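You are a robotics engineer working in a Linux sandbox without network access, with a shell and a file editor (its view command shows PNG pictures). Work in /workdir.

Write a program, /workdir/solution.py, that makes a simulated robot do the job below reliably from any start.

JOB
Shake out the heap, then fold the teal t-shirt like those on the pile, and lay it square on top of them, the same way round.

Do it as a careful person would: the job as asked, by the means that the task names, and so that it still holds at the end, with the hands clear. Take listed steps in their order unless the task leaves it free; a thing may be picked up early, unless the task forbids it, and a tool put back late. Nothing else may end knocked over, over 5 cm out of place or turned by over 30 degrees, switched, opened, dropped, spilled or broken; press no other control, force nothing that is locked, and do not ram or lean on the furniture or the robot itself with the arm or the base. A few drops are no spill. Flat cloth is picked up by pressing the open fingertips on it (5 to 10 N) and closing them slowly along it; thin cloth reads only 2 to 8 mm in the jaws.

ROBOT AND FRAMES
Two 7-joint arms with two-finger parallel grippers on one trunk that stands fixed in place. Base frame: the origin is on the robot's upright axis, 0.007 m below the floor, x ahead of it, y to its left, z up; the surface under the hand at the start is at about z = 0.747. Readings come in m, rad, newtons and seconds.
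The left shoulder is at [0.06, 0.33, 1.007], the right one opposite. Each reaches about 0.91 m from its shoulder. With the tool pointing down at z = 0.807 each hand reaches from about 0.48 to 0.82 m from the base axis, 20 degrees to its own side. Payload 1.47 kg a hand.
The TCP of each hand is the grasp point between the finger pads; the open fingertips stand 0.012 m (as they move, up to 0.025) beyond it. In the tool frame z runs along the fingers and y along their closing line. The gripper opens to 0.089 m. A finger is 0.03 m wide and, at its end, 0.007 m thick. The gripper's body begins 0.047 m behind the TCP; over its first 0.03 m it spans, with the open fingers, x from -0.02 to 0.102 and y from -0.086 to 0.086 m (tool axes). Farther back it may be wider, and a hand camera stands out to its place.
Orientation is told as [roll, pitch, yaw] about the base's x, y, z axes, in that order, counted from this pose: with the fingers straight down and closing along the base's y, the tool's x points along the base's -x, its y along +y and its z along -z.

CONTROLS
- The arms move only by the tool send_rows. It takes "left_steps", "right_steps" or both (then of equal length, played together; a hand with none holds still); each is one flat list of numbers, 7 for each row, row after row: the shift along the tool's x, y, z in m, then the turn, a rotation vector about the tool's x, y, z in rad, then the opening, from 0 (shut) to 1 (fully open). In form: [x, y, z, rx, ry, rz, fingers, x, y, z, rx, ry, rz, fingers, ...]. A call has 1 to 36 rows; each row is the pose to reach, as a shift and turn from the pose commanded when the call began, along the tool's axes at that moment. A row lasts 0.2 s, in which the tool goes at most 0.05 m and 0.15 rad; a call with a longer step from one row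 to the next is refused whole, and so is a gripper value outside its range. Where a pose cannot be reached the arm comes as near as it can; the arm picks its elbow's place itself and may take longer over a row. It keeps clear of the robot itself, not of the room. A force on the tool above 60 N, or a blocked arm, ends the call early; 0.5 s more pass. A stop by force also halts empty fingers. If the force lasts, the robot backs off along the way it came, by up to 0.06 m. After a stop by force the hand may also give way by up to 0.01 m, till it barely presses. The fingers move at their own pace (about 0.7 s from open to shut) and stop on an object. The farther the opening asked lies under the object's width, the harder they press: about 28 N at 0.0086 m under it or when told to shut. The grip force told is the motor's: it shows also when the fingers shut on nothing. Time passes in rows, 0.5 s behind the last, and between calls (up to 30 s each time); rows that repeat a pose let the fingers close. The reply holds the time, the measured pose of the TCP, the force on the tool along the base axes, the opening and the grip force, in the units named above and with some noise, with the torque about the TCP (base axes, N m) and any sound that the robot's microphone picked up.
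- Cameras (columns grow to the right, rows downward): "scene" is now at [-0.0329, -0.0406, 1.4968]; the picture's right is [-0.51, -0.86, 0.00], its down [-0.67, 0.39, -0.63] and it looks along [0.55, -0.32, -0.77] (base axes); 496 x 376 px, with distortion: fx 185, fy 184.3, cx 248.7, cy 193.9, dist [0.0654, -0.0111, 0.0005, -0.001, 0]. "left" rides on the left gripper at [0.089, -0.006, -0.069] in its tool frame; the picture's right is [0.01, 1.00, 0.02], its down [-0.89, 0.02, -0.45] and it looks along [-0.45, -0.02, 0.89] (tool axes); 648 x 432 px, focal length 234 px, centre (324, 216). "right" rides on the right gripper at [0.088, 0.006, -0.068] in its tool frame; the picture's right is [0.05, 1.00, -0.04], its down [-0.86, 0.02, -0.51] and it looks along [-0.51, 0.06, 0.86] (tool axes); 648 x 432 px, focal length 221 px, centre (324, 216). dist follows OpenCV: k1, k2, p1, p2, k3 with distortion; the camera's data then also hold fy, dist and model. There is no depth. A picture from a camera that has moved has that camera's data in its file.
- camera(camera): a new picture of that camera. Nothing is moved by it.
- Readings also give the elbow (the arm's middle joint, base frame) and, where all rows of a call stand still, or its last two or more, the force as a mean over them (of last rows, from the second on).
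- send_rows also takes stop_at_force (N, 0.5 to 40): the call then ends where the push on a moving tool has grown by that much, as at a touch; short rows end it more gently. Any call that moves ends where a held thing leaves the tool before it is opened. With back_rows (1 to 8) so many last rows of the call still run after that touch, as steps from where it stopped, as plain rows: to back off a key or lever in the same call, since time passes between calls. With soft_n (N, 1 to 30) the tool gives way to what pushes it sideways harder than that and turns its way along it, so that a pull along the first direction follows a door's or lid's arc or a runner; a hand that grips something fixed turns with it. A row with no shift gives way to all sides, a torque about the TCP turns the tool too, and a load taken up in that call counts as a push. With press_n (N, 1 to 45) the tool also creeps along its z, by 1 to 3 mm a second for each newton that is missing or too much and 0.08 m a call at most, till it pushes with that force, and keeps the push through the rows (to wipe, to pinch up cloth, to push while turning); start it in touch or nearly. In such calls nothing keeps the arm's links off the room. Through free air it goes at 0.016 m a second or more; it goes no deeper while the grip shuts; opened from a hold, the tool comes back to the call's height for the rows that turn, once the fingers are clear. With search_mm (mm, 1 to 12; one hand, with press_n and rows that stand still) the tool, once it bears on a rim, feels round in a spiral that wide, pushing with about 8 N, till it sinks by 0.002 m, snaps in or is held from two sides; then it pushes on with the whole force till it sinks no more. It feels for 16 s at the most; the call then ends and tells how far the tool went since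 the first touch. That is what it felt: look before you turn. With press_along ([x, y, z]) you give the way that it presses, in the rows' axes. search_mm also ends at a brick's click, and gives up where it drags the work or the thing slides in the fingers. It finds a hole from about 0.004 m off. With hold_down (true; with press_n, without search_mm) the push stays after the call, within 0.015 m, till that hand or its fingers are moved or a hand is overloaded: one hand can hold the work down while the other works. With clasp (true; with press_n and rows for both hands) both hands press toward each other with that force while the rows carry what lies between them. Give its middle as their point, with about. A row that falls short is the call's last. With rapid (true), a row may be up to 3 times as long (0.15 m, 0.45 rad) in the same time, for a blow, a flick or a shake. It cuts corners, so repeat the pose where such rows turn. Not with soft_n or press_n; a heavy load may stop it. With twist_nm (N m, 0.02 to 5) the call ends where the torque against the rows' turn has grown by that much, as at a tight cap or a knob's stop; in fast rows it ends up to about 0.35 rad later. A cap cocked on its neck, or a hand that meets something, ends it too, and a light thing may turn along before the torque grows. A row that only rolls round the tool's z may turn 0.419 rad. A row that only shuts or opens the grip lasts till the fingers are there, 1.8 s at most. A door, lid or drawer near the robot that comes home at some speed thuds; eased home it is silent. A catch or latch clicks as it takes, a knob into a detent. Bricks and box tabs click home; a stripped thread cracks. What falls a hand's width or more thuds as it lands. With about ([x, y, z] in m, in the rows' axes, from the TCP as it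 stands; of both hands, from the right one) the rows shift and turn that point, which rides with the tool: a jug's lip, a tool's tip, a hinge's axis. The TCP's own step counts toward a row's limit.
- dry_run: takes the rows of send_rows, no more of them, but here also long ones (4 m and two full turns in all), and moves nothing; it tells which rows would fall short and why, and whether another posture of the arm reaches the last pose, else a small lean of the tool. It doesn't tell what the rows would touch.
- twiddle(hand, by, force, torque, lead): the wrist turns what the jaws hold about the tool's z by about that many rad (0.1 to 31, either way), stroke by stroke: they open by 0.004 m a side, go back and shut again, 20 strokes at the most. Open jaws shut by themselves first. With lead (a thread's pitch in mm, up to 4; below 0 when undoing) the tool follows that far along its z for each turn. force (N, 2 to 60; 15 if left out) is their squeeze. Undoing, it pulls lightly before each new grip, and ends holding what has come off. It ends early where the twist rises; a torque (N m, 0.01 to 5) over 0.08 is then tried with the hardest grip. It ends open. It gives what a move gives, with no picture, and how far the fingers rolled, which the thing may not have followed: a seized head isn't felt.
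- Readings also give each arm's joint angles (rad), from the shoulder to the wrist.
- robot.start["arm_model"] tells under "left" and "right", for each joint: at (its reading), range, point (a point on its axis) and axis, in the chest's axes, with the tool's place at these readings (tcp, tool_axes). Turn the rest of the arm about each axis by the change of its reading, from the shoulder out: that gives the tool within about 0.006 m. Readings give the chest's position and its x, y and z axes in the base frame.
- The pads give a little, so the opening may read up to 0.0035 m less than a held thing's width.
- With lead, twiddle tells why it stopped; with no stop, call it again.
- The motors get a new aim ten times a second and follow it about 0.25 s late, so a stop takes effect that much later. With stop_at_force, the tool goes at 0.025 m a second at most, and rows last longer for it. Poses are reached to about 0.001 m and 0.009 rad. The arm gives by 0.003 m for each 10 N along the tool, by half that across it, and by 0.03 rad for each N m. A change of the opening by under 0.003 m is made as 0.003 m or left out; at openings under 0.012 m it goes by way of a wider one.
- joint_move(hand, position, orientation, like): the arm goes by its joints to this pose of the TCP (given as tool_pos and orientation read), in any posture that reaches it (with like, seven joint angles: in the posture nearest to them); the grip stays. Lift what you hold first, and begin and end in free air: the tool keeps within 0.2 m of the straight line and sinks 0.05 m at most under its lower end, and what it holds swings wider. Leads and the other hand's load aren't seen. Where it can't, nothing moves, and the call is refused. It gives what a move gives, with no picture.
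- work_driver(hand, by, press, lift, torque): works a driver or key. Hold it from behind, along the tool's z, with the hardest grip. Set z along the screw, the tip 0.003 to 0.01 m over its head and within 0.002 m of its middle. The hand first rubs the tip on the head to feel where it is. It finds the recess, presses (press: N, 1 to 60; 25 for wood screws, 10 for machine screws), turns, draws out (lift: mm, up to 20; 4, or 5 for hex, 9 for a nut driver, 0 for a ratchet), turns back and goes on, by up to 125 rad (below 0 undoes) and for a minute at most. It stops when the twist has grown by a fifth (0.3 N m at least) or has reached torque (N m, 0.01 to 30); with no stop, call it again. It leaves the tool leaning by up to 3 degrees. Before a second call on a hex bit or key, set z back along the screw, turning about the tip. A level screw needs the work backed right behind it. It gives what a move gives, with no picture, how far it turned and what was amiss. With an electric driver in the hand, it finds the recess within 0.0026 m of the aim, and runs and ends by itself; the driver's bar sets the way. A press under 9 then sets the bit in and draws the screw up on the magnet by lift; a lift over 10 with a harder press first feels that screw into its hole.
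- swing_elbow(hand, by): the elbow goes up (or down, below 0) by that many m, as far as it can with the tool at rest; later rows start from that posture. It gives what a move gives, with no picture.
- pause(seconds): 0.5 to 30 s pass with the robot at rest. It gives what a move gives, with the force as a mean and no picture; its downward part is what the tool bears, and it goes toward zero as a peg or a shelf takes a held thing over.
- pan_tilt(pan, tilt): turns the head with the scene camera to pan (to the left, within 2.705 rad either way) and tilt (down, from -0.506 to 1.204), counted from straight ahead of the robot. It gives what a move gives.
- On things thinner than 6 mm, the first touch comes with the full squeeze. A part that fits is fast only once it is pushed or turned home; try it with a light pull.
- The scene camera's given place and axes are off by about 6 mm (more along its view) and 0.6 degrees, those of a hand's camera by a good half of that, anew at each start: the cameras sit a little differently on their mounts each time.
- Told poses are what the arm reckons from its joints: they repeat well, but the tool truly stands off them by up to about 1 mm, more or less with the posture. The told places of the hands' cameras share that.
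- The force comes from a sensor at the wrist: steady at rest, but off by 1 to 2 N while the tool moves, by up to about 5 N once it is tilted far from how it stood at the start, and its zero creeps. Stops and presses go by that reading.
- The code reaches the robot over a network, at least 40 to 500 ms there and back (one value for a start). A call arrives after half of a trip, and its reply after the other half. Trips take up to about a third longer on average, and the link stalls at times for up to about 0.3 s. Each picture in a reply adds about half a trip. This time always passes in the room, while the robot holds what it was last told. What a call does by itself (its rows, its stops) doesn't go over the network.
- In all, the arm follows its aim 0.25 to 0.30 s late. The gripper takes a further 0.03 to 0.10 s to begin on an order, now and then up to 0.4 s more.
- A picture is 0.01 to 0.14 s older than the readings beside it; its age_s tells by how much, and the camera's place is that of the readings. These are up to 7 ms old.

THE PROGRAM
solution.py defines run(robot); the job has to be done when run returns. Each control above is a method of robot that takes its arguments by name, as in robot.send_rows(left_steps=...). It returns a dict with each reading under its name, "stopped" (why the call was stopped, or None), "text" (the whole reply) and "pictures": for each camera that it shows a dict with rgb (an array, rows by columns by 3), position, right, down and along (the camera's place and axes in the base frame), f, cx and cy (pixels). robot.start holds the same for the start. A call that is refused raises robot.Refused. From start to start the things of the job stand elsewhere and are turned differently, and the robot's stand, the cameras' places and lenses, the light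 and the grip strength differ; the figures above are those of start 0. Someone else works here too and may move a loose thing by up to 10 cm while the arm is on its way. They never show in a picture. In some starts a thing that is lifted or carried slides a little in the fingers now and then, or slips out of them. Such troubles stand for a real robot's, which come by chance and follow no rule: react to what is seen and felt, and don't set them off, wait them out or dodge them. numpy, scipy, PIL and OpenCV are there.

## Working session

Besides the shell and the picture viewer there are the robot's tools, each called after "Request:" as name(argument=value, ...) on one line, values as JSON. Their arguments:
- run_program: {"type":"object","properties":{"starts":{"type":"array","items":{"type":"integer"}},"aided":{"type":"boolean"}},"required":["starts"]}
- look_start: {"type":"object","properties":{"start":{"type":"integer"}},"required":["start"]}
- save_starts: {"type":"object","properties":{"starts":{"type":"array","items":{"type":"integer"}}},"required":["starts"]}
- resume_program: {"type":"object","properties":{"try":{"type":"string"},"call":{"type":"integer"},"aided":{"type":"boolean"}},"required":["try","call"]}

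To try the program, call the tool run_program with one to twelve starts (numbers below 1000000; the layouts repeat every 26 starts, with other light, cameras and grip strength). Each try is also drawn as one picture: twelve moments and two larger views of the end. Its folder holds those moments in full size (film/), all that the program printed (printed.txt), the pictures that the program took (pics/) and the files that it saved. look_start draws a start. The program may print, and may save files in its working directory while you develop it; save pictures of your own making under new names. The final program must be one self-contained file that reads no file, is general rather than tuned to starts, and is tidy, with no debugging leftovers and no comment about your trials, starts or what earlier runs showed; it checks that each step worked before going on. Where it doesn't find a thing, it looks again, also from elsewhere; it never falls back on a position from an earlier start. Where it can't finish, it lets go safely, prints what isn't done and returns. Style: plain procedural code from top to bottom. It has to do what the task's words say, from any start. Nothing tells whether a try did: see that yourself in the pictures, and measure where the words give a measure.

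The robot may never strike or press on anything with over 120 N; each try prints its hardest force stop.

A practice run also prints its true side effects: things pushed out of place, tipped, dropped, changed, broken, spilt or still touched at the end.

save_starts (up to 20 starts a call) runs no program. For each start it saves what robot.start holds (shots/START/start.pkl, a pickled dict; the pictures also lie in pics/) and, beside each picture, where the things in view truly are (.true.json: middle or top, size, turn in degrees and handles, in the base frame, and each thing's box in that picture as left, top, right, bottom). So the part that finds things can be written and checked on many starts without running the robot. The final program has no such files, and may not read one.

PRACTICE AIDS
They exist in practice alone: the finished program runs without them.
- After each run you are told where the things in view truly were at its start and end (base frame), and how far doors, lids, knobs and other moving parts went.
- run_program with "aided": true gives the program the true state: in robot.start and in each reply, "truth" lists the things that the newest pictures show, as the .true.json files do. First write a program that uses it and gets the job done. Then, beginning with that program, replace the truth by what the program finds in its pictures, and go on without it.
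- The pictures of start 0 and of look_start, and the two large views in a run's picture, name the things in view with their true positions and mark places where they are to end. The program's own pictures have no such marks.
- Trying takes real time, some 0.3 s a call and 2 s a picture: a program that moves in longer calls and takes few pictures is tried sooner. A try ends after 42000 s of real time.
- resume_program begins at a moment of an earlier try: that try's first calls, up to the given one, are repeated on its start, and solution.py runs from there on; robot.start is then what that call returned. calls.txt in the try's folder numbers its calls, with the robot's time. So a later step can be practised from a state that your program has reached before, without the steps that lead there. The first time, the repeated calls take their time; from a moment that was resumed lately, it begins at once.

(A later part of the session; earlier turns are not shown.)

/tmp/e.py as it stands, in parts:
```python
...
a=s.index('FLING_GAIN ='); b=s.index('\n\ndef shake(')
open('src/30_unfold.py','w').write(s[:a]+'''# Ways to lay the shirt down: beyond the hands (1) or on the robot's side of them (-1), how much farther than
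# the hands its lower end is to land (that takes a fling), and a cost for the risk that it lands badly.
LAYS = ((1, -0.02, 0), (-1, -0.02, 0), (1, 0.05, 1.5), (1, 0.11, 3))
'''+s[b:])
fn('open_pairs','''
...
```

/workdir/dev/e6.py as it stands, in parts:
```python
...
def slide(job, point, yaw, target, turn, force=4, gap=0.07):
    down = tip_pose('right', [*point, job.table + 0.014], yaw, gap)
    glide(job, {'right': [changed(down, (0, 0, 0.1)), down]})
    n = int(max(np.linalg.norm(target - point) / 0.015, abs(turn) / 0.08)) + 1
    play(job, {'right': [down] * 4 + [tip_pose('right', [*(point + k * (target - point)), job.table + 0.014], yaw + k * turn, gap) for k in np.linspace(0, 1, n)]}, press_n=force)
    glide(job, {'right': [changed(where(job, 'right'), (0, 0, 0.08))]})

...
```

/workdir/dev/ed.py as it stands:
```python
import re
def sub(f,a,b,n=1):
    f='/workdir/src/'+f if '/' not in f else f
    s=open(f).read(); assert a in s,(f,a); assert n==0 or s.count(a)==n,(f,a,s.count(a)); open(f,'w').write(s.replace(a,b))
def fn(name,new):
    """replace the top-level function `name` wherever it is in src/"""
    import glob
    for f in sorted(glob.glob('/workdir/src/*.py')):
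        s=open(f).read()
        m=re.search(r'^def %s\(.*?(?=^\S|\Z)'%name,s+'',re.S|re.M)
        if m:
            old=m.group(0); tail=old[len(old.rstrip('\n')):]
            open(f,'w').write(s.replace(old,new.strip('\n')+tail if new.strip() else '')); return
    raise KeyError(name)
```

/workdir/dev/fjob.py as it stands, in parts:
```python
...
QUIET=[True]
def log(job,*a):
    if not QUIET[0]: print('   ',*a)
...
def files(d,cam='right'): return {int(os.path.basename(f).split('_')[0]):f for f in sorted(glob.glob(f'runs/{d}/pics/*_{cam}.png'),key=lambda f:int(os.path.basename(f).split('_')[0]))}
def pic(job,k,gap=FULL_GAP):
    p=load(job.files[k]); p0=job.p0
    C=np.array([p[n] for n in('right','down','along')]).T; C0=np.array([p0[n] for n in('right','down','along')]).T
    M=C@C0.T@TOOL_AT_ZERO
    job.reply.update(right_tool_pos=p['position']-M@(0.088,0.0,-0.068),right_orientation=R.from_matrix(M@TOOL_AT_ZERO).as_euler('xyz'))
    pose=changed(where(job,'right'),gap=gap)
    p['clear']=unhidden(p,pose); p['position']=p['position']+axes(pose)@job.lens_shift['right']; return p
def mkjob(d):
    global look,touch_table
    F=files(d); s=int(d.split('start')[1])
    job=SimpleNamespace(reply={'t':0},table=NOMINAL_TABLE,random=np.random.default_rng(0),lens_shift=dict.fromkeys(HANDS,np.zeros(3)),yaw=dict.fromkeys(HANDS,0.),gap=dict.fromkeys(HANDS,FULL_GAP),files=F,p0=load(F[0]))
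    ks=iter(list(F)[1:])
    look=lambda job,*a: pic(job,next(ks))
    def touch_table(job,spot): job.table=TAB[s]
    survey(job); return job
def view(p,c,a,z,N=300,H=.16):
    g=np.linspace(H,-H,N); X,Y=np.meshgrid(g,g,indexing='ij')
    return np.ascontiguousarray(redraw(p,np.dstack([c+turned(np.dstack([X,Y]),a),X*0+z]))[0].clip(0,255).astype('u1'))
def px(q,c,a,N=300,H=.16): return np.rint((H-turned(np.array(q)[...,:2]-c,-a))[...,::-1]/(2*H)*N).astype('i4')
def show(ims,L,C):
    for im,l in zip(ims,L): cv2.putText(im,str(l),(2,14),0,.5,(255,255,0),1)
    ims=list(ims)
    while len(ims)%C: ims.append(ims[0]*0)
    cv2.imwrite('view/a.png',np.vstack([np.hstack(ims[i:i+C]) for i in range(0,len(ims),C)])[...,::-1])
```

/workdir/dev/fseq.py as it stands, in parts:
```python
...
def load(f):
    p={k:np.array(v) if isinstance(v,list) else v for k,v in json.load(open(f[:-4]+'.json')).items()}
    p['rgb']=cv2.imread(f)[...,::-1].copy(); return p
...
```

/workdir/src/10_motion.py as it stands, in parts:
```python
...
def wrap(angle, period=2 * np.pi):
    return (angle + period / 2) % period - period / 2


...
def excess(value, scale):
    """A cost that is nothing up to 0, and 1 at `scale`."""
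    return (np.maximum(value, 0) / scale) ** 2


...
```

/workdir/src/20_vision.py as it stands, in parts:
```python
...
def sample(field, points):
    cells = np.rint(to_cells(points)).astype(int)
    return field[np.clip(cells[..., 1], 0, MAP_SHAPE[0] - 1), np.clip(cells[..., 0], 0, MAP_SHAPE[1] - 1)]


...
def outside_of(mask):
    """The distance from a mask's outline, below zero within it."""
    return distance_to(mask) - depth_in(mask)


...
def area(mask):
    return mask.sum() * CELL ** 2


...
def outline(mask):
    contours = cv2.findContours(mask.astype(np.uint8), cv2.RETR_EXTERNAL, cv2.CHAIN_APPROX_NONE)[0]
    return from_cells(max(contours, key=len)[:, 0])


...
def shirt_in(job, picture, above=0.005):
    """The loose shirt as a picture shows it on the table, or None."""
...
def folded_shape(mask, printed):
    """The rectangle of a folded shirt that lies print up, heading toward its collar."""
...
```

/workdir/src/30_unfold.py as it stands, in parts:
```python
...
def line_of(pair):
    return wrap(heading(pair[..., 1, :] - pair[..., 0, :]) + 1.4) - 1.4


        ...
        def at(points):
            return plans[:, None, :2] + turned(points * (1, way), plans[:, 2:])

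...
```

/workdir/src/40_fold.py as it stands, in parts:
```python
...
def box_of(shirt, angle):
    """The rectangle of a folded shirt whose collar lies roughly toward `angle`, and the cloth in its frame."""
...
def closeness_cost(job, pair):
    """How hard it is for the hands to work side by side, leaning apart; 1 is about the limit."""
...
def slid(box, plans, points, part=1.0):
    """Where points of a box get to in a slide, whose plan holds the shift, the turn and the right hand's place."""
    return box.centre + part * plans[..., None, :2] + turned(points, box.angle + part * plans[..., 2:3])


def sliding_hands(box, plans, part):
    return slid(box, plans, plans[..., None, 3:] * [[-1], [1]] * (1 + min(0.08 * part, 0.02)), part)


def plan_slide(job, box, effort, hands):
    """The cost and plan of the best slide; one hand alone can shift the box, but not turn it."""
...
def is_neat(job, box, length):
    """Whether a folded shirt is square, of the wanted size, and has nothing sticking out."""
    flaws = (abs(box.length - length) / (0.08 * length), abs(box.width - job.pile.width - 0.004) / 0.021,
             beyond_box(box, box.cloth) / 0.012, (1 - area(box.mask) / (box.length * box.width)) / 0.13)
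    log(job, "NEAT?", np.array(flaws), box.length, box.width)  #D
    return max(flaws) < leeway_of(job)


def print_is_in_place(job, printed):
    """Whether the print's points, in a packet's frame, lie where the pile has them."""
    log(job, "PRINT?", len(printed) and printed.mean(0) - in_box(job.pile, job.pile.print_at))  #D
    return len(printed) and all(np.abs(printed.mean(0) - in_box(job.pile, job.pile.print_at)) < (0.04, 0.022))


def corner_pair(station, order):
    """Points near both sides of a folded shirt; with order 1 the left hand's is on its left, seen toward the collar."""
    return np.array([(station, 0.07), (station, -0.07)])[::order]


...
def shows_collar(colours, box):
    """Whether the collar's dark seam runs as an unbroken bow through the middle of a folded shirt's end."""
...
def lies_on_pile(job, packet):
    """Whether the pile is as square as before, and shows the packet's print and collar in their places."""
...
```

View /workdir/view/a.png

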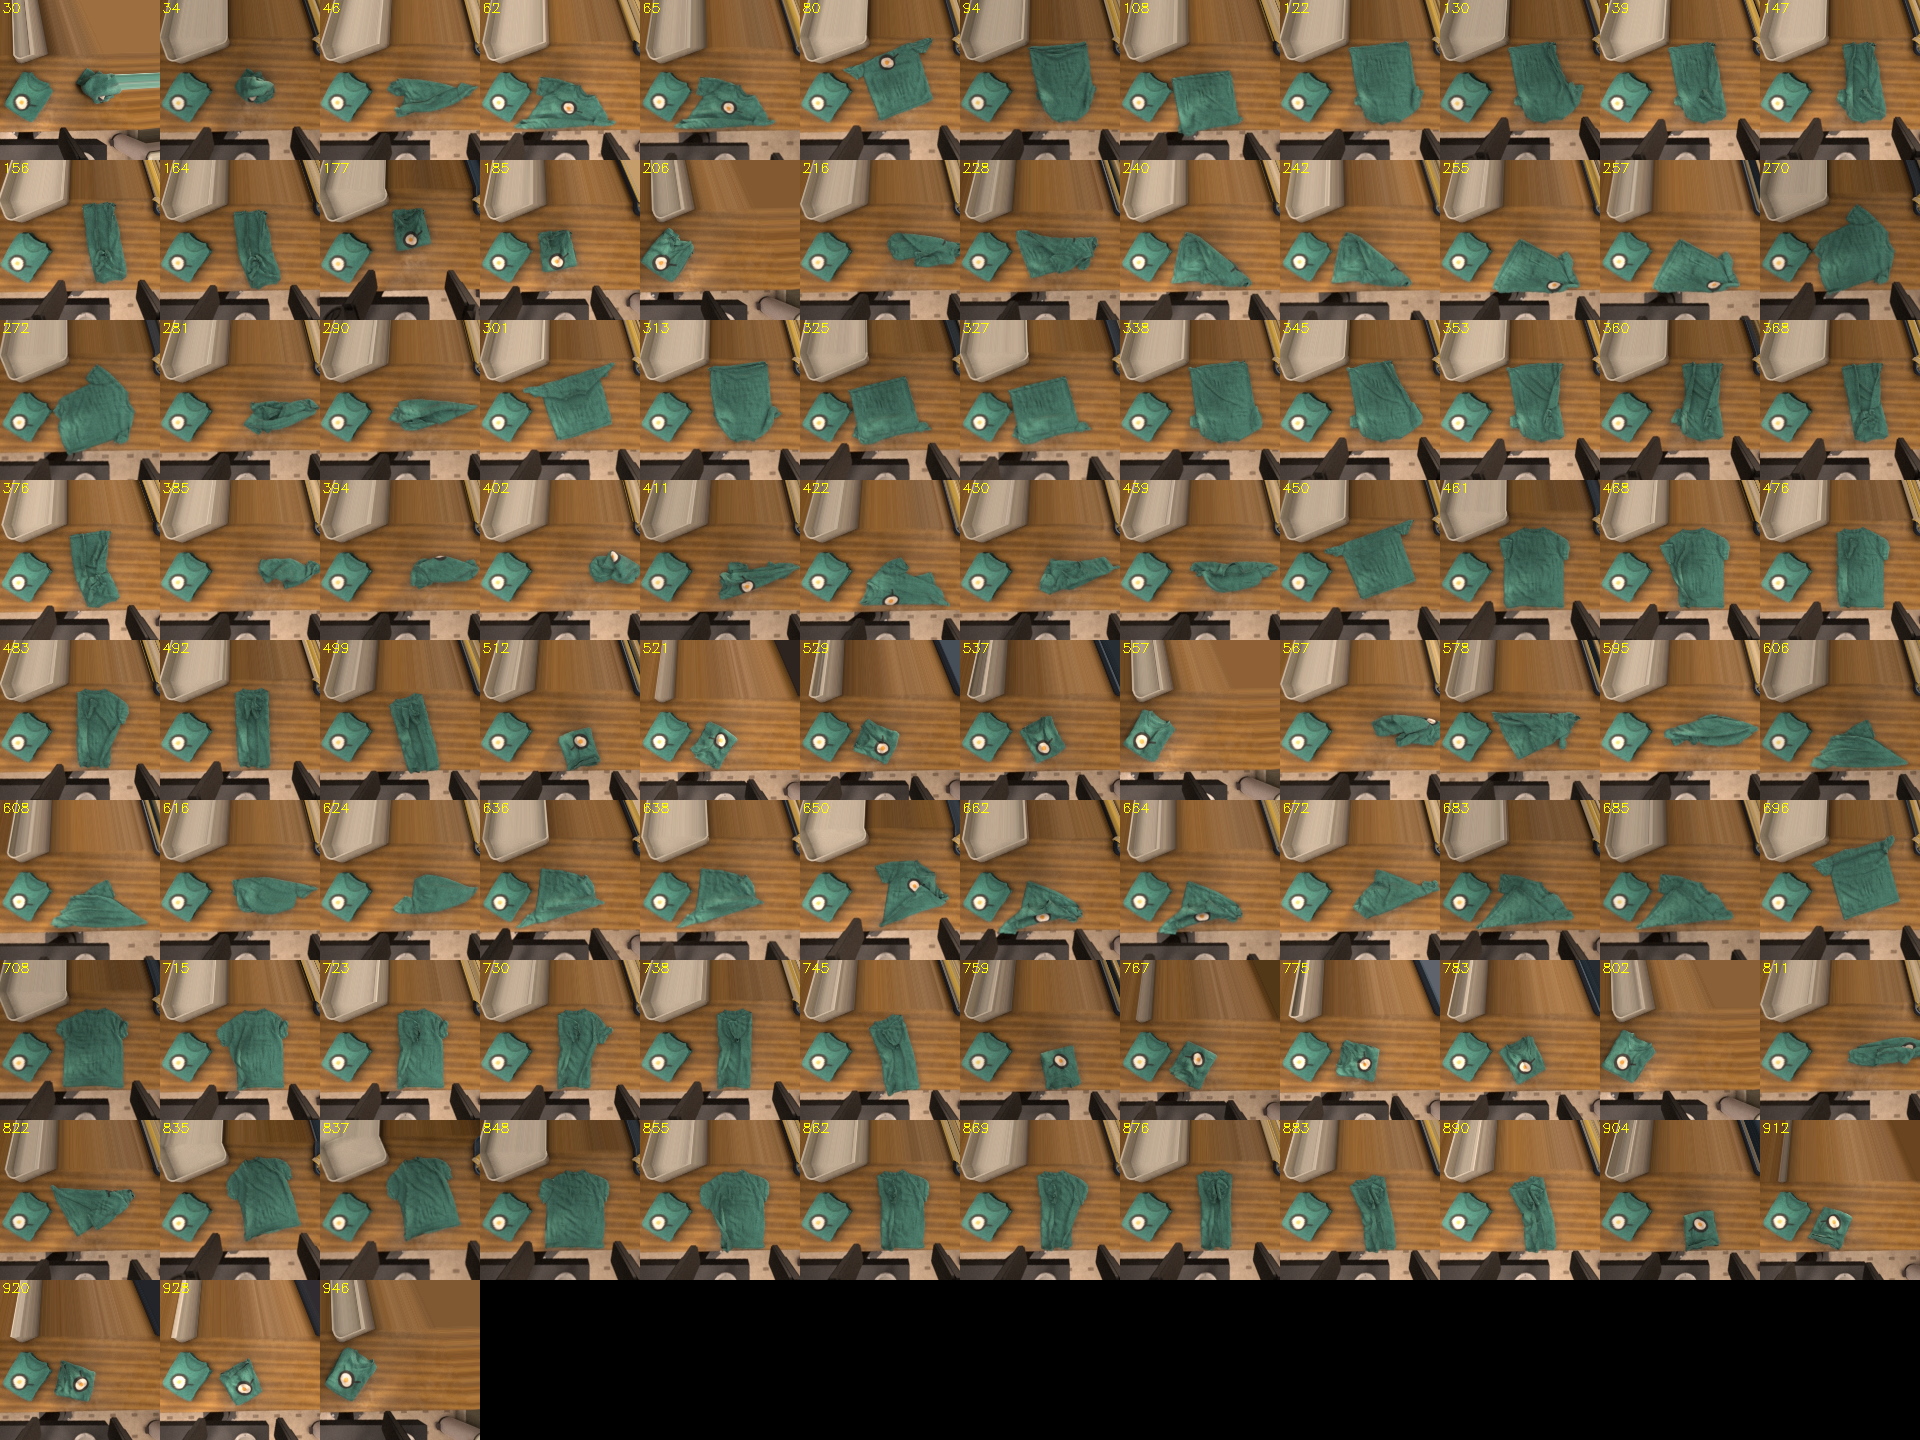

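```bash
cd /workdir && cat > dev/f3.py <<'EOF'
from fjob import *
import fjob
ims=[];L=[]; N=int(os.environ.get('N',300))
for d in [os.path.basename(x) for a in sys.argv[1:] for x in sorted(glob.glob('runs/'+a+'*'))]:
    QUIET[0]=True; job=mkjob(d); QUIET[0]=False
    seq=sorted([(k,c) for c in('right','left','scene') for k in files(d,c) if k])
    for i,(k,c) in enumerate(seq):
        if c=='scene' and i+1<len(seq) and seq[i+1][1]=='left':
            j=i+1
            while j<len(seq) and seq[j][1]=='left': j+=1
            if j==len(seq): continue
            k=seq[j][0]; kp=[q for q,c in seq[:i] if c=='right' and load(job.files[q])['position'][2]>1.1][-1]
            p=pic(job,kp); sh=shirt_in(job,p,.014); b=box_of(sh,folded_shape(sh.mask,sh.print).angle)
            print(d,kp,k,'lays',j-i-1); is_neat(job,b,job.pile.length+.003); print_is_in_place(job,b.print); shows_collar(sh.colours,b)
            if not os.environ.get('NOPK'): ims.append(view(p,b.centre,b.angle,job.table+.016,N)); L.append(f'{d[9:]} {kp}')
            p=pic(job,k); fjob.look=lambda *a:p; ok=lies_on_pile(job,b)
            im=view(p,job.pile.centre,job.pile.angle,job.table+.058,N)
            cv2.polylines(im,[px(outline(job.pile.mask),job.pile.centre,job.pile.angle,N)],True,(255,255,0),1)
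            ims.append(im);L.append(f'{d[9:]} {k} lays {j-i-1} {ok}')
show(ims,L,int(os.environ.get('C',6)))
EOF
python3 dev/f3.py 037 | cut -c1-110
```

```text
037_start25 195 216 lays 1
    NEAT? [0.22  0.009 0.398 0.419] 0.20986129748605764 0.18018999959163978
    PRINT? [0.003 0.003]
    COLLAR? (np.float32(-1.0), array([ 0.044, -0.004,  0.042,  0.055,  0.079]))
    PILE [ 0.398 -0.016] -1.0912202269801252 0.20996262957415357 0.18150485272212707 print [0.393 0.026]
    ONPILE? [0.006 1.02 ] [0.001 0.002]
    COLLAR? (np.float32(-0.9793066), array([ 0.046,  0.006,  0.04 ,  0.045, -0.091]))
037_start260 179 200 lays 1
    NEAT? [0.14  0.183 0.119 0.165] 0.21326960970091352 0.17703853874242906
    PRINT? [-0.001  0.004]
    COLLAR? (np.float32(-0.9736968), array([ 0.043, -0.007,  0.05 ,  0.056,  0.084]))
    PILE [0.433 0.065] -1.7382490269109558 0.19927771596655672 0.2439899945126653 print [0.432 0.091]
    ONPILE? [0.042 1.223] [0.064 0.023]
    COLLAR? (np.float32(-0.7323643), array([ 0.022, -0.009,  0.049,  0.036, -0.024]))
037_start260 490 509 lays 1
    NEAT? [0.241 0.19  0.31  0.284] 0.2198463472510417 0.18487947530087173
    PRINT? [0.007 0.004]
    COLLAR? (np.float32(-0.92723495), array([ 0.051,  0.003,  0.04 ,  0.051, -0.01 ]))
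    PILE [0.406 0.055] -0.1586337988049742 0.21426086778923364 0.18090248048537702 print [0.373 0.075]
    ONPILE? [0.005 1.047] [-0.001 -0.001]
    COLLAR? (np.float32(-0.99869883), array([ 0.047,  0.01 ,  0.041,  0.044, -0.108]))
037_start261 172 195 lays 2
    NEAT? [0.442 0.356 0.388 0.699] 0.22271775738116234 0.18758379448765983
    PRINT? [0.003 0.001]
    COLLAR? (np.float32(-0.99502146), array([ 0.044, -0.016,  0.055,  0.053,  0.11 ]))
    PILE [0.509 0.079] 1.015787174937186 0.2163416156842204 0.1880453740034097 print [0.479 0.057]
    ONPILE? [0.009 1.063] [ 0.005 -0.003]
    COLLAR? (np.float32(-1.0), array([ 0.05 , -0.011,  0.055,  0.055,  0.077]))
037_start262 464 487 lays 2
    NEAT? [0.209 0.139 0.139 0.323] 0.21330305187154927 0.17881628511022296
    PRINT? [-0.007  0.016]
    COLLAR? (np.float32(-0.8565105), array([0.038, 0.009, 0.044, 0.047, 0.128]))
    PILE [0.49  0.074] -0.08818249867050199 0.21743416125273252 0.17563886216363778 print [0.442 0.107]
    ONPILE? [0.005 1.008] [0.002 0.001]
    COLLAR? (np.float32(-0.89546937), array([ 0.039,  0.018,  0.05 ,  0.047, -0.012]))
037_start263 477 498 lays 2
    NEAT? [0.181 0.11  0.162 0.349] 0.2133937178205095 0.1793887361907176
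    PRINT? [0.002 0.009]
    COLLAR? (np.float32(-0.8388852), array([ 0.044, -0.003,  0.047,  0.043,  0.108]))
    PILE [ 0.554 -0.04 ] 0.4717294191729593 0.2148680337214996 0.18381590401911121 print [ 0.509 -0.044]
    ONPILE? [0.008 1.034] [-0.002 -0.   ]
    COLLAR? (np.float32(-0.84300315), array([ 0.04 ,  0.002,  0.061,  0.046, -0.026]))
037_start265 407 426 lays 1
    NEAT? [0.054 0.432 0.261 0.616] 0.217966218261479 0.19138417283873516
    PRINT? [-0.004  0.006]
    COLLAR? (np.float32(-0.7894746), array([0.035, 0.006, 0.041, 0.036, 0.011]))
    PILE [0.425 0.014] 0.2300030168628182 0.21328961532158647 0.20112153386053785 print [0.373 0.017]
    ONPILE? [0.018 1.112] [-0.005 -0.003]
    COLLAR? (np.float32(-0.88339967), array([0.03 , 0.002, 0.042, 0.039, 0.081]))
037_start266 192 212 lays 1
    NEAT? [0.635 0.163 0.443 0.592] 0.2061335019587538 0.18564200359366584
    PRINT? [-0.021  0.013]
    COLLAR? (np.float32(-0.85235995), array([0.024, 0.017, 0.041, 0.048, 0.238]))
    PILE [ 0.501 -0.003] 0.1594195532007623 0.21964213380901432 0.19219449323642604 print [0.44  0.012]
    ONPILE? [0.013 1.072] [0.017 0.001]
    COLLAR? (np.float32(-0.9434841), array([0.041, 0.018, 0.045, 0.046, 0.232]))
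037_start267 185 206 lays 1
    NEAT? [0.248 0.068 0.264 0.53 ] 0.20889467489126679 0.17715055717364592
    PRINT? [-0.014 -0.004]
    COLLAR? (np.float32(-0.75797164), array([ 0.053,  0.017,  0.045,  0.045, -0.116]))
    PILE [ 0.44  -0.034] -0.6233112895826451 0.21382914192832286 0.17964237975470168 print [0.4   0.003]
    ONPILE? [0.012 1.013] [0.013 0.004]
    COLLAR? (np.float32(-0.5379743), array([0.056, 0.003, 0.042, 0.039, 0.21 ]))
037_start267 537 557 lays 1
    NEAT? [0.509 0.249 0.5   0.313] 0.20445406033825073 0.1733479271205403
    PRINT? [0.003 0.005]
    COLLAR? (np.float32(-0.606645), array([0.056, 0.009, 0.04 , 0.044, 0.092]))
    PILE [ 0.435 -0.036] -0.5375577269994185 0.2070928538847308 0.17106466153471 print [0.409 0.001]
    ONPILE? [0.005 0.97 ] [ 0.005 -0.002]
    COLLAR? (np.float32(-0.646916), array([ 0.047,  0.015,  0.06 ,  0.052, -0.116]))
037_start267 783 802 lays 1
    NEAT? [0.327 0.065 0.482 0.37 ] 0.20756199467131664 0.17992953130186906
    PRINT? [ 0.005 -0.001]
    COLLAR? (np.float32(-0.8858641), array([ 0.044, -0.002,  0.042,  0.053, -0.095]))
    PILE [ 0.429 -0.033] -0.5617144177654403 0.21148170239141545 0.1797983328968562 print [ 0.402 -0.003]
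    ONPILE? [0.008 1.013] [-0.001 -0.003]
    COLLAR? (np.float32(-0.59114146), array([ 0.043, -0.008,  0.04 ,  0.041,  0.031]))
037_start267 928 946 lays 1
    NEAT? [1.166 0.196 0.444 0.5  ] 0.19325231545014326 0.17445500487026533
    PRINT? [ 0.013 -0.012]
    COLLAR? (np.float32(-0.4390947), array([0.055, 0.02 , 0.046, 0.051, 0.104]))
    PILE [ 0.443 -0.04 ] -0.575725436847641 0.22087149800677802 0.17154137654140234 print [ 0.415 -0.021]
    ONPILE? [0.02  1.012] [ 0.012 -0.   ]
    COLLAR? (np.float32(-0.6695118), array([ 0.076, -0.02 ,  0.047,  0.041, -0.162]))
037_start268 154 177 lays 1
    NEAT? [0.926 0.191 0.17  0.214] 0.20107575431036268 0.17851586918284518
    PRINT? [ 0.011 -0.001]
    COLLAR? (np.float32(-0.9966143), array([ 0.043, -0.015,  0.046,  0.044,  0.25 ]))
    PILE [ 0.45  -0.039] 0.08769912865473106 0.21508598846278065 0.18336312049361586 print [ 0.403 -0.037]
    ONPILE? [0.012 1.01 ] [-0.01   0.003]
    COLLAR? (np.float32(-0.96101725), array([ 0.044, -0.001,  0.041,  0.049, -0.055]))
037_start269 439 457 lays 1
    NEAT? [0.069 0.245 0.661 0.327] 0.21631568217384273 0.1885758816475787
    PRINT? [0.007 0.01 ]
    COLLAR? (np.float32(-0.86369896), array([ 0.047,  0.016,  0.041,  0.051, -0.05 ]))
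    PILE [ 0.422 -0.053] 0.7757435801929575 0.21698137819162852 0.18928825332932295 print [ 0.38  -0.062]
    ONPILE? [0.01  1.052] [-0.001 -0.003]
    COLLAR? (np.float32(-0.9900907), array([0.048, 0.007, 0.061, 0.053, 0.206]))
037_start270 205 225 lays 1
    NEAT? [0.197 0.119 0.293 0.325] 0.2117535525997109 0.18292940140268277
    PRINT? [0.003 0.003]
    COLLAR? (np.float32(-0.95750654), array([ 0.043, -0.019,  0.048,  0.054,  0.175]))
    PILE [0.42  0.025] 0.4158902596895673 0.21727394149784546 0.1840061789695693 print [0.376 0.023]
    ONPILE? [0.009 1.056] [0.002 0.007]
    COLLAR? (np.float32(-0.9550228), array([ 0.045,  0.006,  0.051,  0.047, -0.235]))
```

View /workdir/view/a.png

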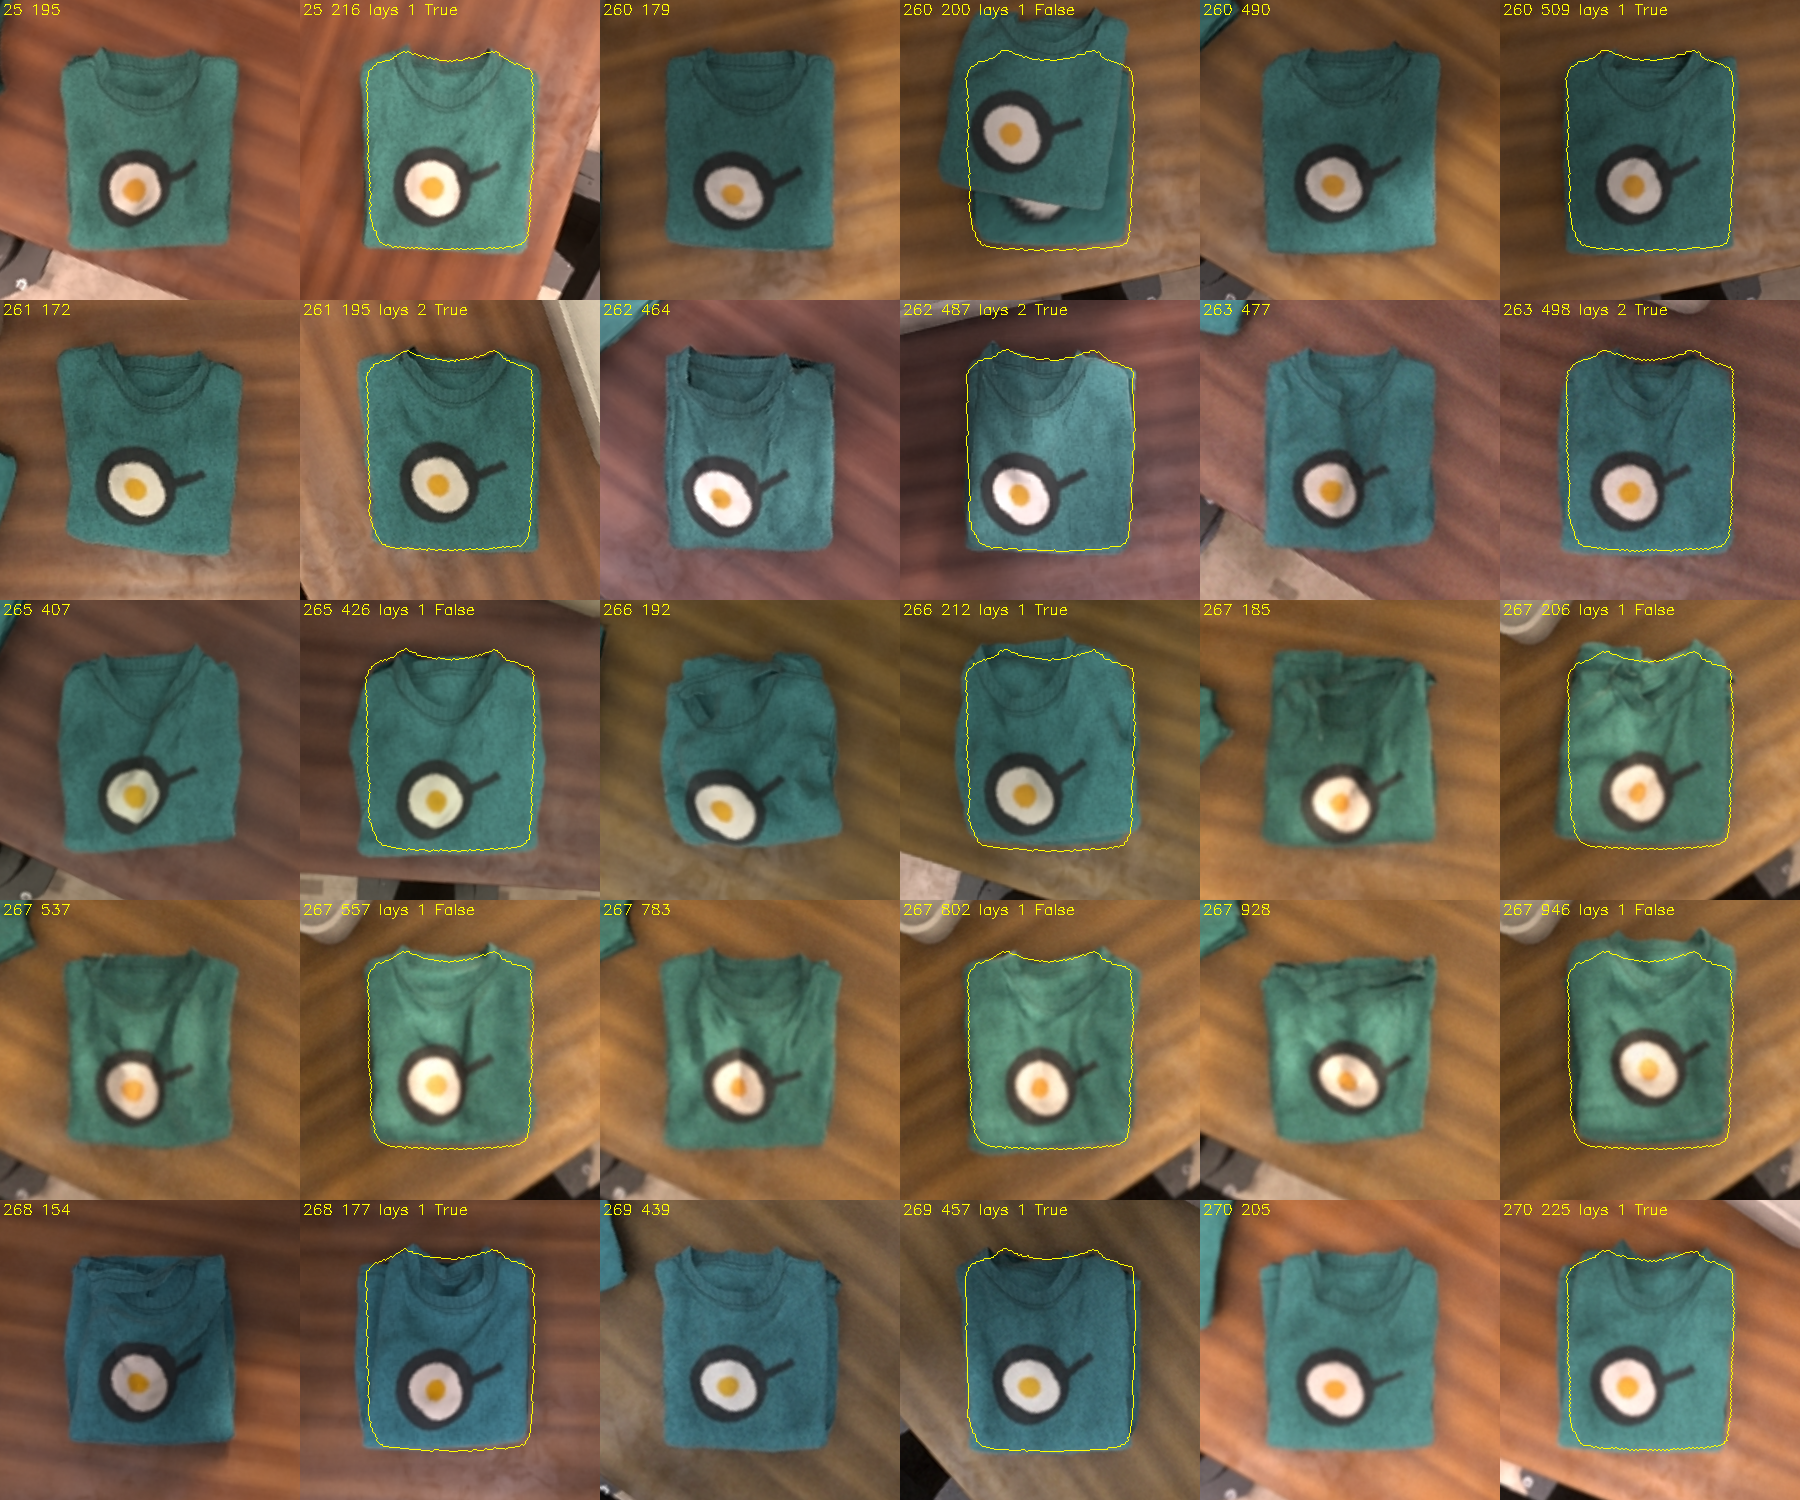

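```bash
cd /workdir && for s in 262 263 265; do AT=0.56,-0.3,0.42 python3 dev/fseq.py 037_start$s 32 2000 150 13; cp view/a.png view/s$s.png; done; python3 -c "
import cv2,numpy as np
cv2.imwrite('view/a.png',np.vstack([cv2.imread(f'view/s{s}.png') for s in (262,263,265)]))"
```

```text
52
52
52
```

View /workdir/view/a.png

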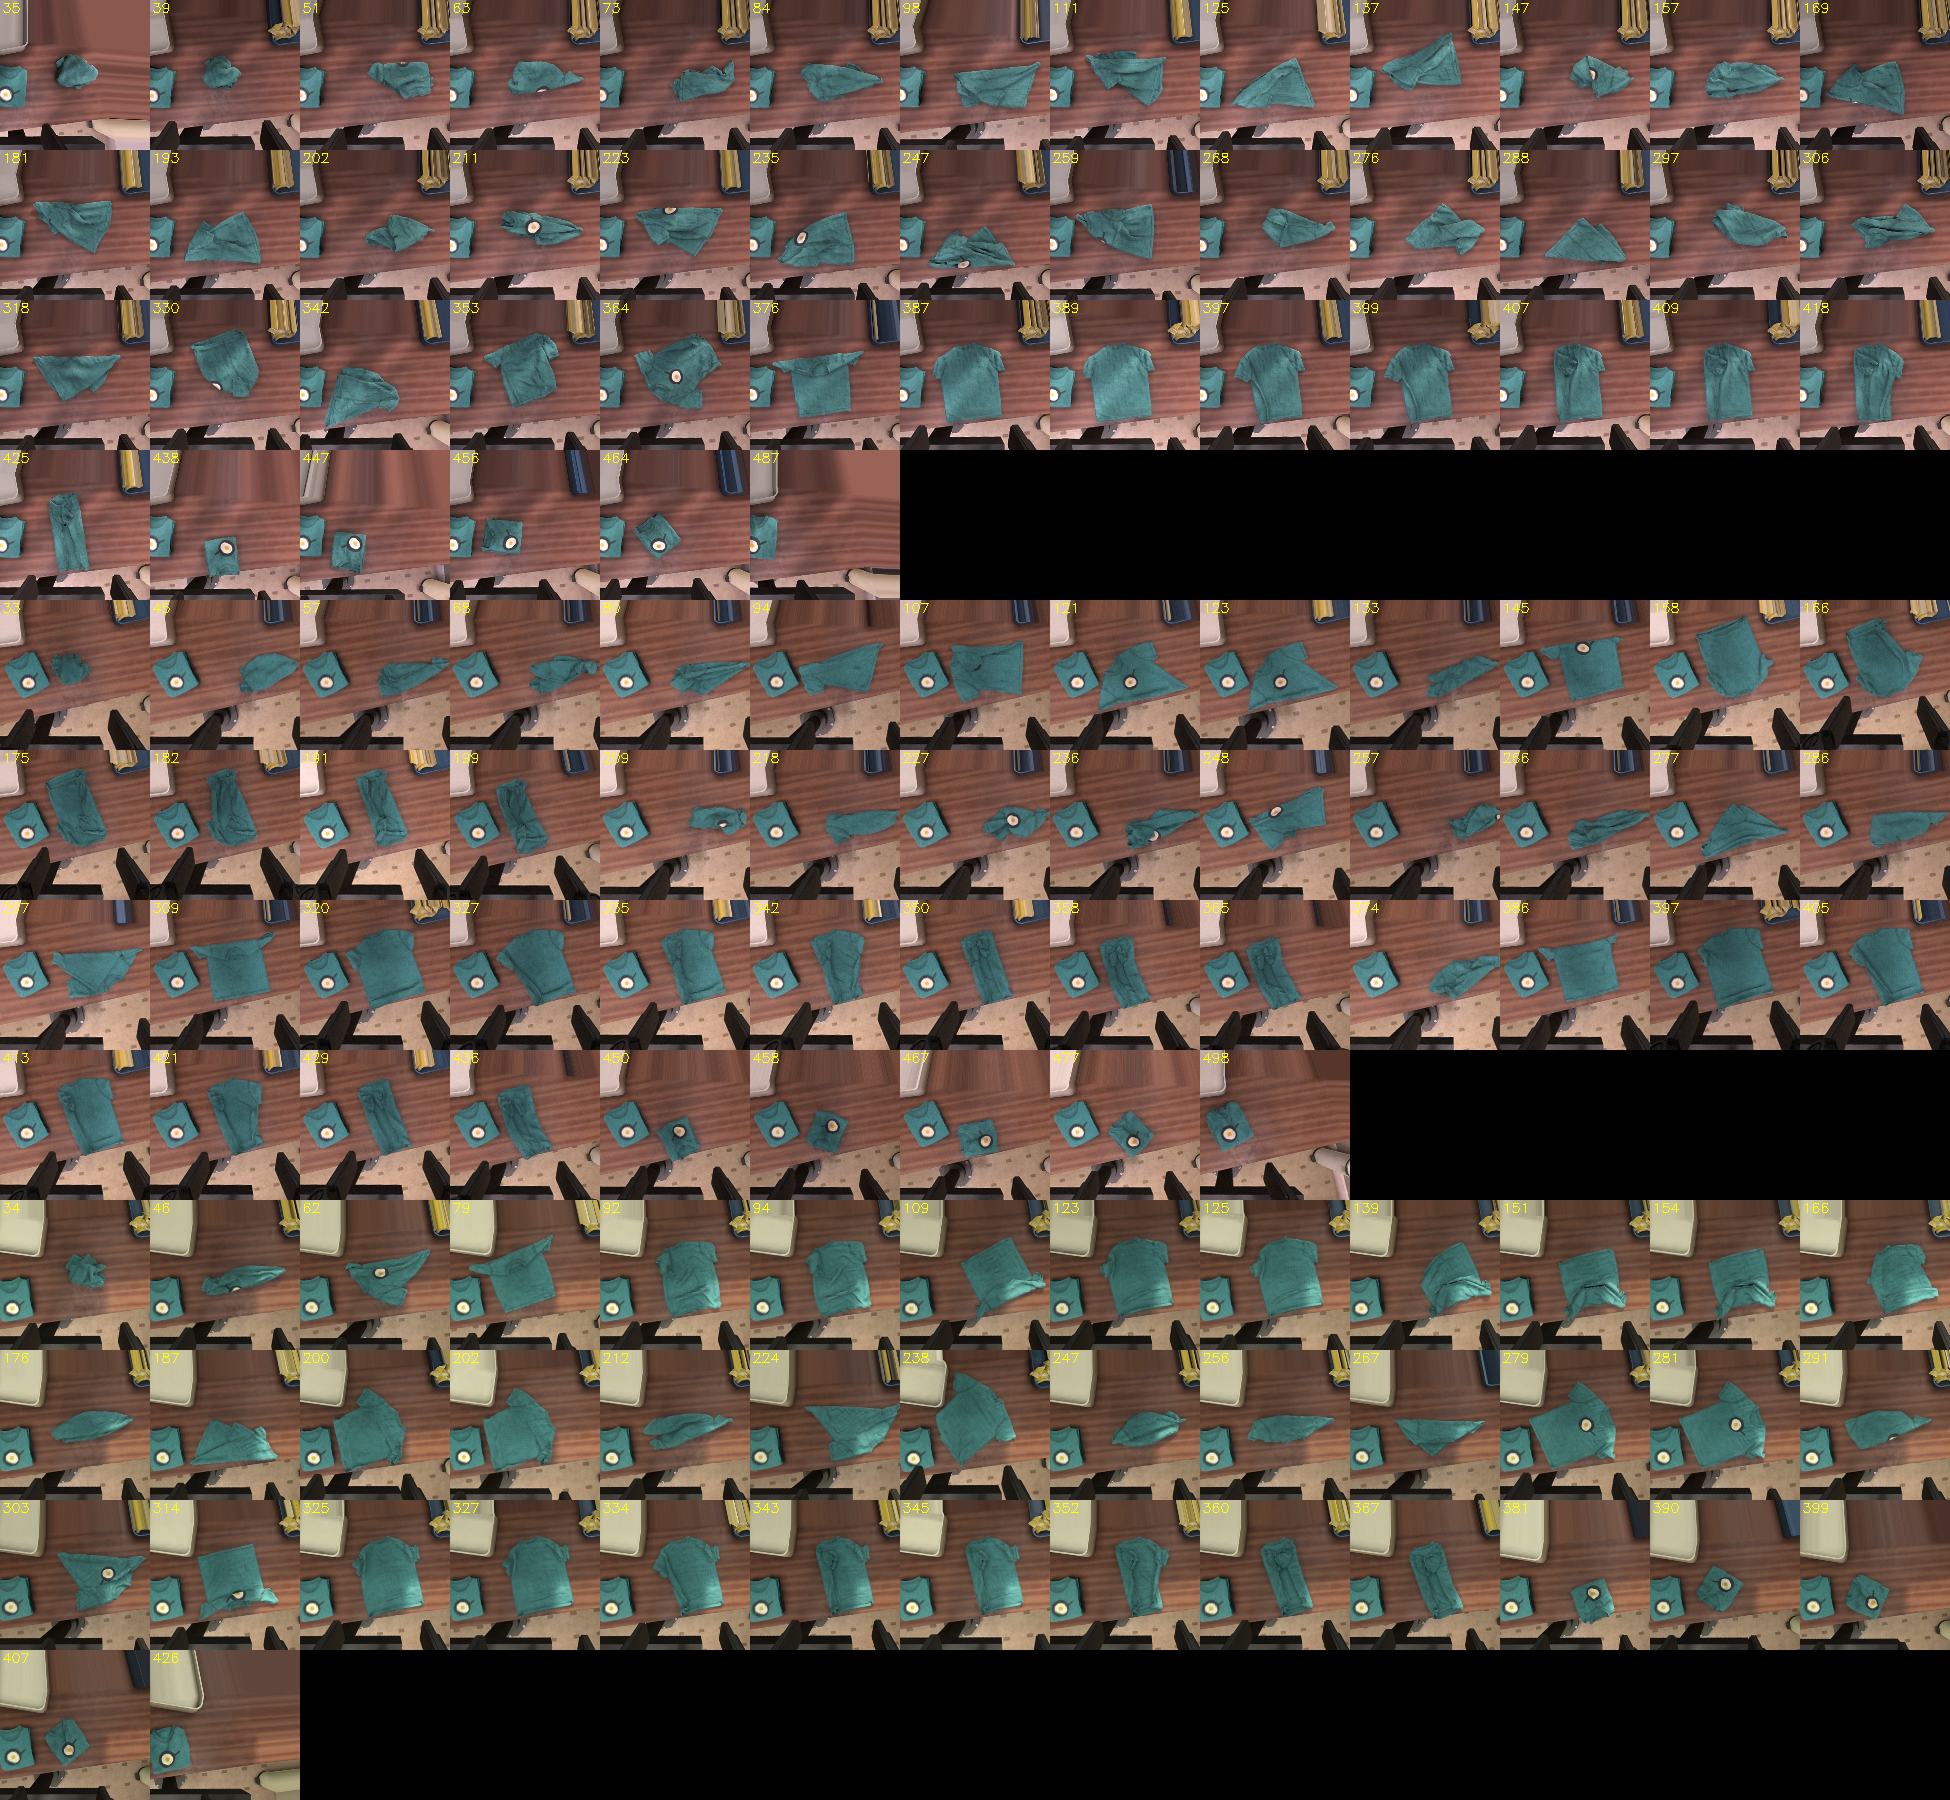

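```bash
cd /workdir && nproc && cat > dev/edit17.py <<'EOF'
from ed import *
fn('stance_cost', '''
def stance_cost(job, pair):
    """How hard it is to pinch two neighbouring corners; it grows steeply as they are turned away from the hands."""
    askew = np.abs(wrap(line_of(pair) + 1.25))
    return (closeness_cost(job, pair) + excess(askew - 0.4, 0.45)) * np.exp(1.6 * np.maximum(askew - 1.2, 0))
''')
EOF
cd dev && python3 edit17.py && cd .. && cat > dev/f4.py <<'EOF'
from fjob import *
import gzip, copy
from multiprocessing import Pool
def sim(job,box,tag):
    effort=lambda at: stance_cost(job, at(corner_pair(0.09, 1)))
    box=copy.copy(box); out=f'{tag} {box.centre} {box.angle:.2f}: '
    half = np.array([box.length, box.width]) / 2
    rim = np.array([spot for x in (-1, -0.5, 0, 0.5) for spot in ((x, 1), (1, -x), (-x, -1), (-1, x))]) * half
    for slides in range(8):
        plan = min((plan_slide(job, box, effort, hands) for hands in (1, 2)), key=lambda slide: slide[0])[1]
        now, then = (effort(lambda points: slid(box, plan, points, part)) for part in (0, 1))
        if now < 1.2 * then + 1.8 + 0.4 * slides: break
        ps=np.linspace(0,1,11)
        g=min(sample(job.gangway,slid(box,plan,rim,p)).min() for p in ps); r=min(sample(job.room,slid(box,plan,rim,p)).min() for p in ps)
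        st=max(closeness_cost(job, sliding_hands(box, plan, p)) for p in ps) if plan[3:].any() else 0
        out+=f'[t{plan[2]:.2f} g{g*1000:.0f} r{r*1000:.0f} s{st:.1f}] '
        box.centre=box.centre+plan[:2]; box.angle=wrap(box.angle+.93*plan[2])
    return out+f'=> {now:.1f}'
def one(a):
    d,k=a
    if d.startswith('037'):
        job=mkjob(d); sh=shirt_in(job,pic(job,k),0.014)
    else:
        P=pickle.load(gzip.open(f'runs/{d}/ph{k:03d}.pkl')); job=SimpleNamespace(**P['job']); job.reply={'t':0}
        free=job.free&~job.pile.mask; job.room,job.gangway,job.elbowroom=-outside_of(free),outside_of(job.top&~free),outside_of(job.top&~job.free)
        sh=shirt_in(job,P['picture'],.014)
    if not sh or area(sh.print)<.0005: return ''
    box=box_of(sh,folded_shape(sh.mask,sh.print).angle)
    return sim(job,box,f'{d}({int(d[9:])%26}):{k}') if abs(box.angle)>1.6 else ''
A=[('037_start264',k) for k in (232,674,830)]+[('037_start263',450),('037_start267',512),('037_start265',381)]
for d in sorted(glob.glob('runs/03[3-6]*')):
    k=0;w=0
    for l in open(d+'/log.txt'):
        if 'HALVE' in l: w=1
        if ' photo ' in l:
            k=int(l.split(' photo ')[1].split()[0])
            if w: A.append((os.path.basename(d),k)); w=0
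if __name__=='__main__':
    for o in Pool(4).imap(one,A):
        if o: print(o)
EOF
time python3 dev/f4.py
```

```text
2
037_start264(4):232 [ 0.517 -0.385] -2.57: [t0.74 g22 r-12 s0.6] [t0.72 g43 r-2 s0.4] [t0.74 g26 r-4 s0.8] [t0.64 g39 r-12 s0.6] => 0.4
037_start264(4):674 [ 0.542 -0.369] -2.34: [t0.66 g14 r-10 s0.5] [t0.80 g43 r-12 s0.3] [t0.76 g23 r-21 s1.0] [t0.72 g35 r-20 s0.1] => 0.2
037_start264(4):830 [ 0.538 -0.372] -2.30: [t0.69 g12 r2 s0.5] [t0.78 g44 r-2 s0.5] [t0.72 g23 r-21 s1.0] [t0.61 g32 r-22 s0.1] => 0.3
037_start263(3):450 [ 0.473 -0.324] -2.71: [t-0.87 g41 r-33 s0.0] [t-1.17 g8 r-13 s0.6] [t-1.00 g20 r-19 s1.0] => 1.1
037_start267(7):512 [ 0.362 -0.405] -2.81: [t-1.18 g47 r-10 s0.4] [t-1.39 g28 r18 s0.7] [t-0.62 g40 r20 s0.0] => 0.0
037_start265(5):381 [ 0.407 -0.409] -2.79: [t-1.09 g44 r-51 s0.2] [t-1.40 g42 r-2 s0.5] [t-0.65 g40 r-4 s0.0] => 0.0
033_start182(0):30 [ 0.403 -0.329] -2.94: [t-1.47 g57 r24 s0.4] [t-1.38 g48 r38 s0.0] => 0.5
033_start183(1):33 [ 0.384 -0.301] -3.04: [t-1.53 g67 r51 s0.8] [t-1.20 g52 r52 s0.0] => 0.4
033_start185(3):35 [ 0.539 -0.3  ] -2.49: [t0.90 g3 r-4 s0.3] [t1.13 g19 r-6 s0.7] [t0.85 g39 r-8 s0.1] => 0.0
033_start187(5):33 [ 0.411 -0.42 ] -2.68: [t1.11 g41 r-44 s0.6] [t1.27 g36 r4 s0.8] => 1.9
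033_start188(6):30 [ 0.367 -0.355] -2.88: [t-1.26 g44 r-28 s0.3] [t-1.38 g42 r-6 s0.7] [t-0.45 g42 r-2 s0.0] => 0.0
033_start192(10):29 [ 0.338 -0.33 ] -2.87: [t-1.25 g42 r-34 s0.1] [t-1.52 g21 r21 s0.6] [t-0.28 g28 r28 s0.0] => 0.0
033_start193(11):36 [ 0.373 -0.393] -2.95: [t-1.05 g44 r2 s0.3] [t-1.10 g42 r6 s0.2] [t-0.89 g24 r15 s0.0] => 0.2
034_start209(1):34 [ 0.387 -0.304] -2.90: [t1.40 g54 r9 s0.9] [t1.33 g30 r18 s0.9] => 0.4
034_start210(2):31 [ 0.393 -0.284] -3.04: [t-1.54 g67 r-10 s0.8] [t-1.20 g48 r38 s0.0] => 0.2
034_start215(7):49 [ 0.363 -0.414] -2.80: [t-1.16 g47 r-16 s0.4] [t-1.41 g25 r8 s0.8] [t-0.66 g42 r-2 s0.0] => 0.1
034_start220(12):36 [ 0.443 -0.206] -3.02: [t1.84 g42 r-22 s0.8] [t1.21 g21 r21 s0.0] => 0.0
035_start234(0):35 [ 0.31 -0.37] -2.93: [t-1.17 g44 r-68 s0.3] [t-1.64 g42 r40 s0.4] => 1.1
035_start235(1):32 [ 0.349 -0.311] -2.98: [t-1.45 g64 r14 s0.4] [t-1.36 g52 r52 s0.0] => 0.4
035_start239(5):29 [ 0.473 -0.405] -2.67: [t-1.36 g42 r-10 s0.6] [t-1.50 g34 r-20 s0.9] [t-0.35 g34 r-19 s0.0] => 0.0
036_start13(13):46 [ 0.407 -0.331] -2.87: [t-1.36 g52 r-8 s0.2] [t-1.57 g41 r-8 s0.7] => 0.9
036_start15(15):76 [ 0.54 -0.27] -2.74: [t-1.23 g42 r-8 s0.1] [t-1.31 g42 r-14 s0.4] [t-0.68 g15 r-10 s0.0] => 0.0
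036_start19(19):35 [ 0.365 -0.381] -3.00: [t-1.37 g55 r26 s0.6] [t-1.47 g44 r40 s0.5] => 0.7
036_start20(20):38 [ 0.4   -0.269] -2.67: [t1.71 g35 r-36 s1.1] [t0.98 g35 r-8 s0.0] => 0.0
036_start21(21):69 [ 0.49 -0.33] -2.69: [t-1.34 g43 r-10 s0.3] [t-1.37 g38 r-11 s0.6] [t-0.57 g43 r-4 s0.0] => 0.1
036_start22(22):50 [ 0.485 -0.371] -2.40: [t1.08 g45 r-50 s0.5] [t1.12 g8 r-11 s0.8] => 1.5
036_start23(23):50 [ 0.393 -0.313] -2.80: [t1.32 g42 r-18 s0.3] [t1.33 g10 r10 s0.7] => 0.6
real	0m21.415s
user	0m40.859s
sys	0m1.222s
```

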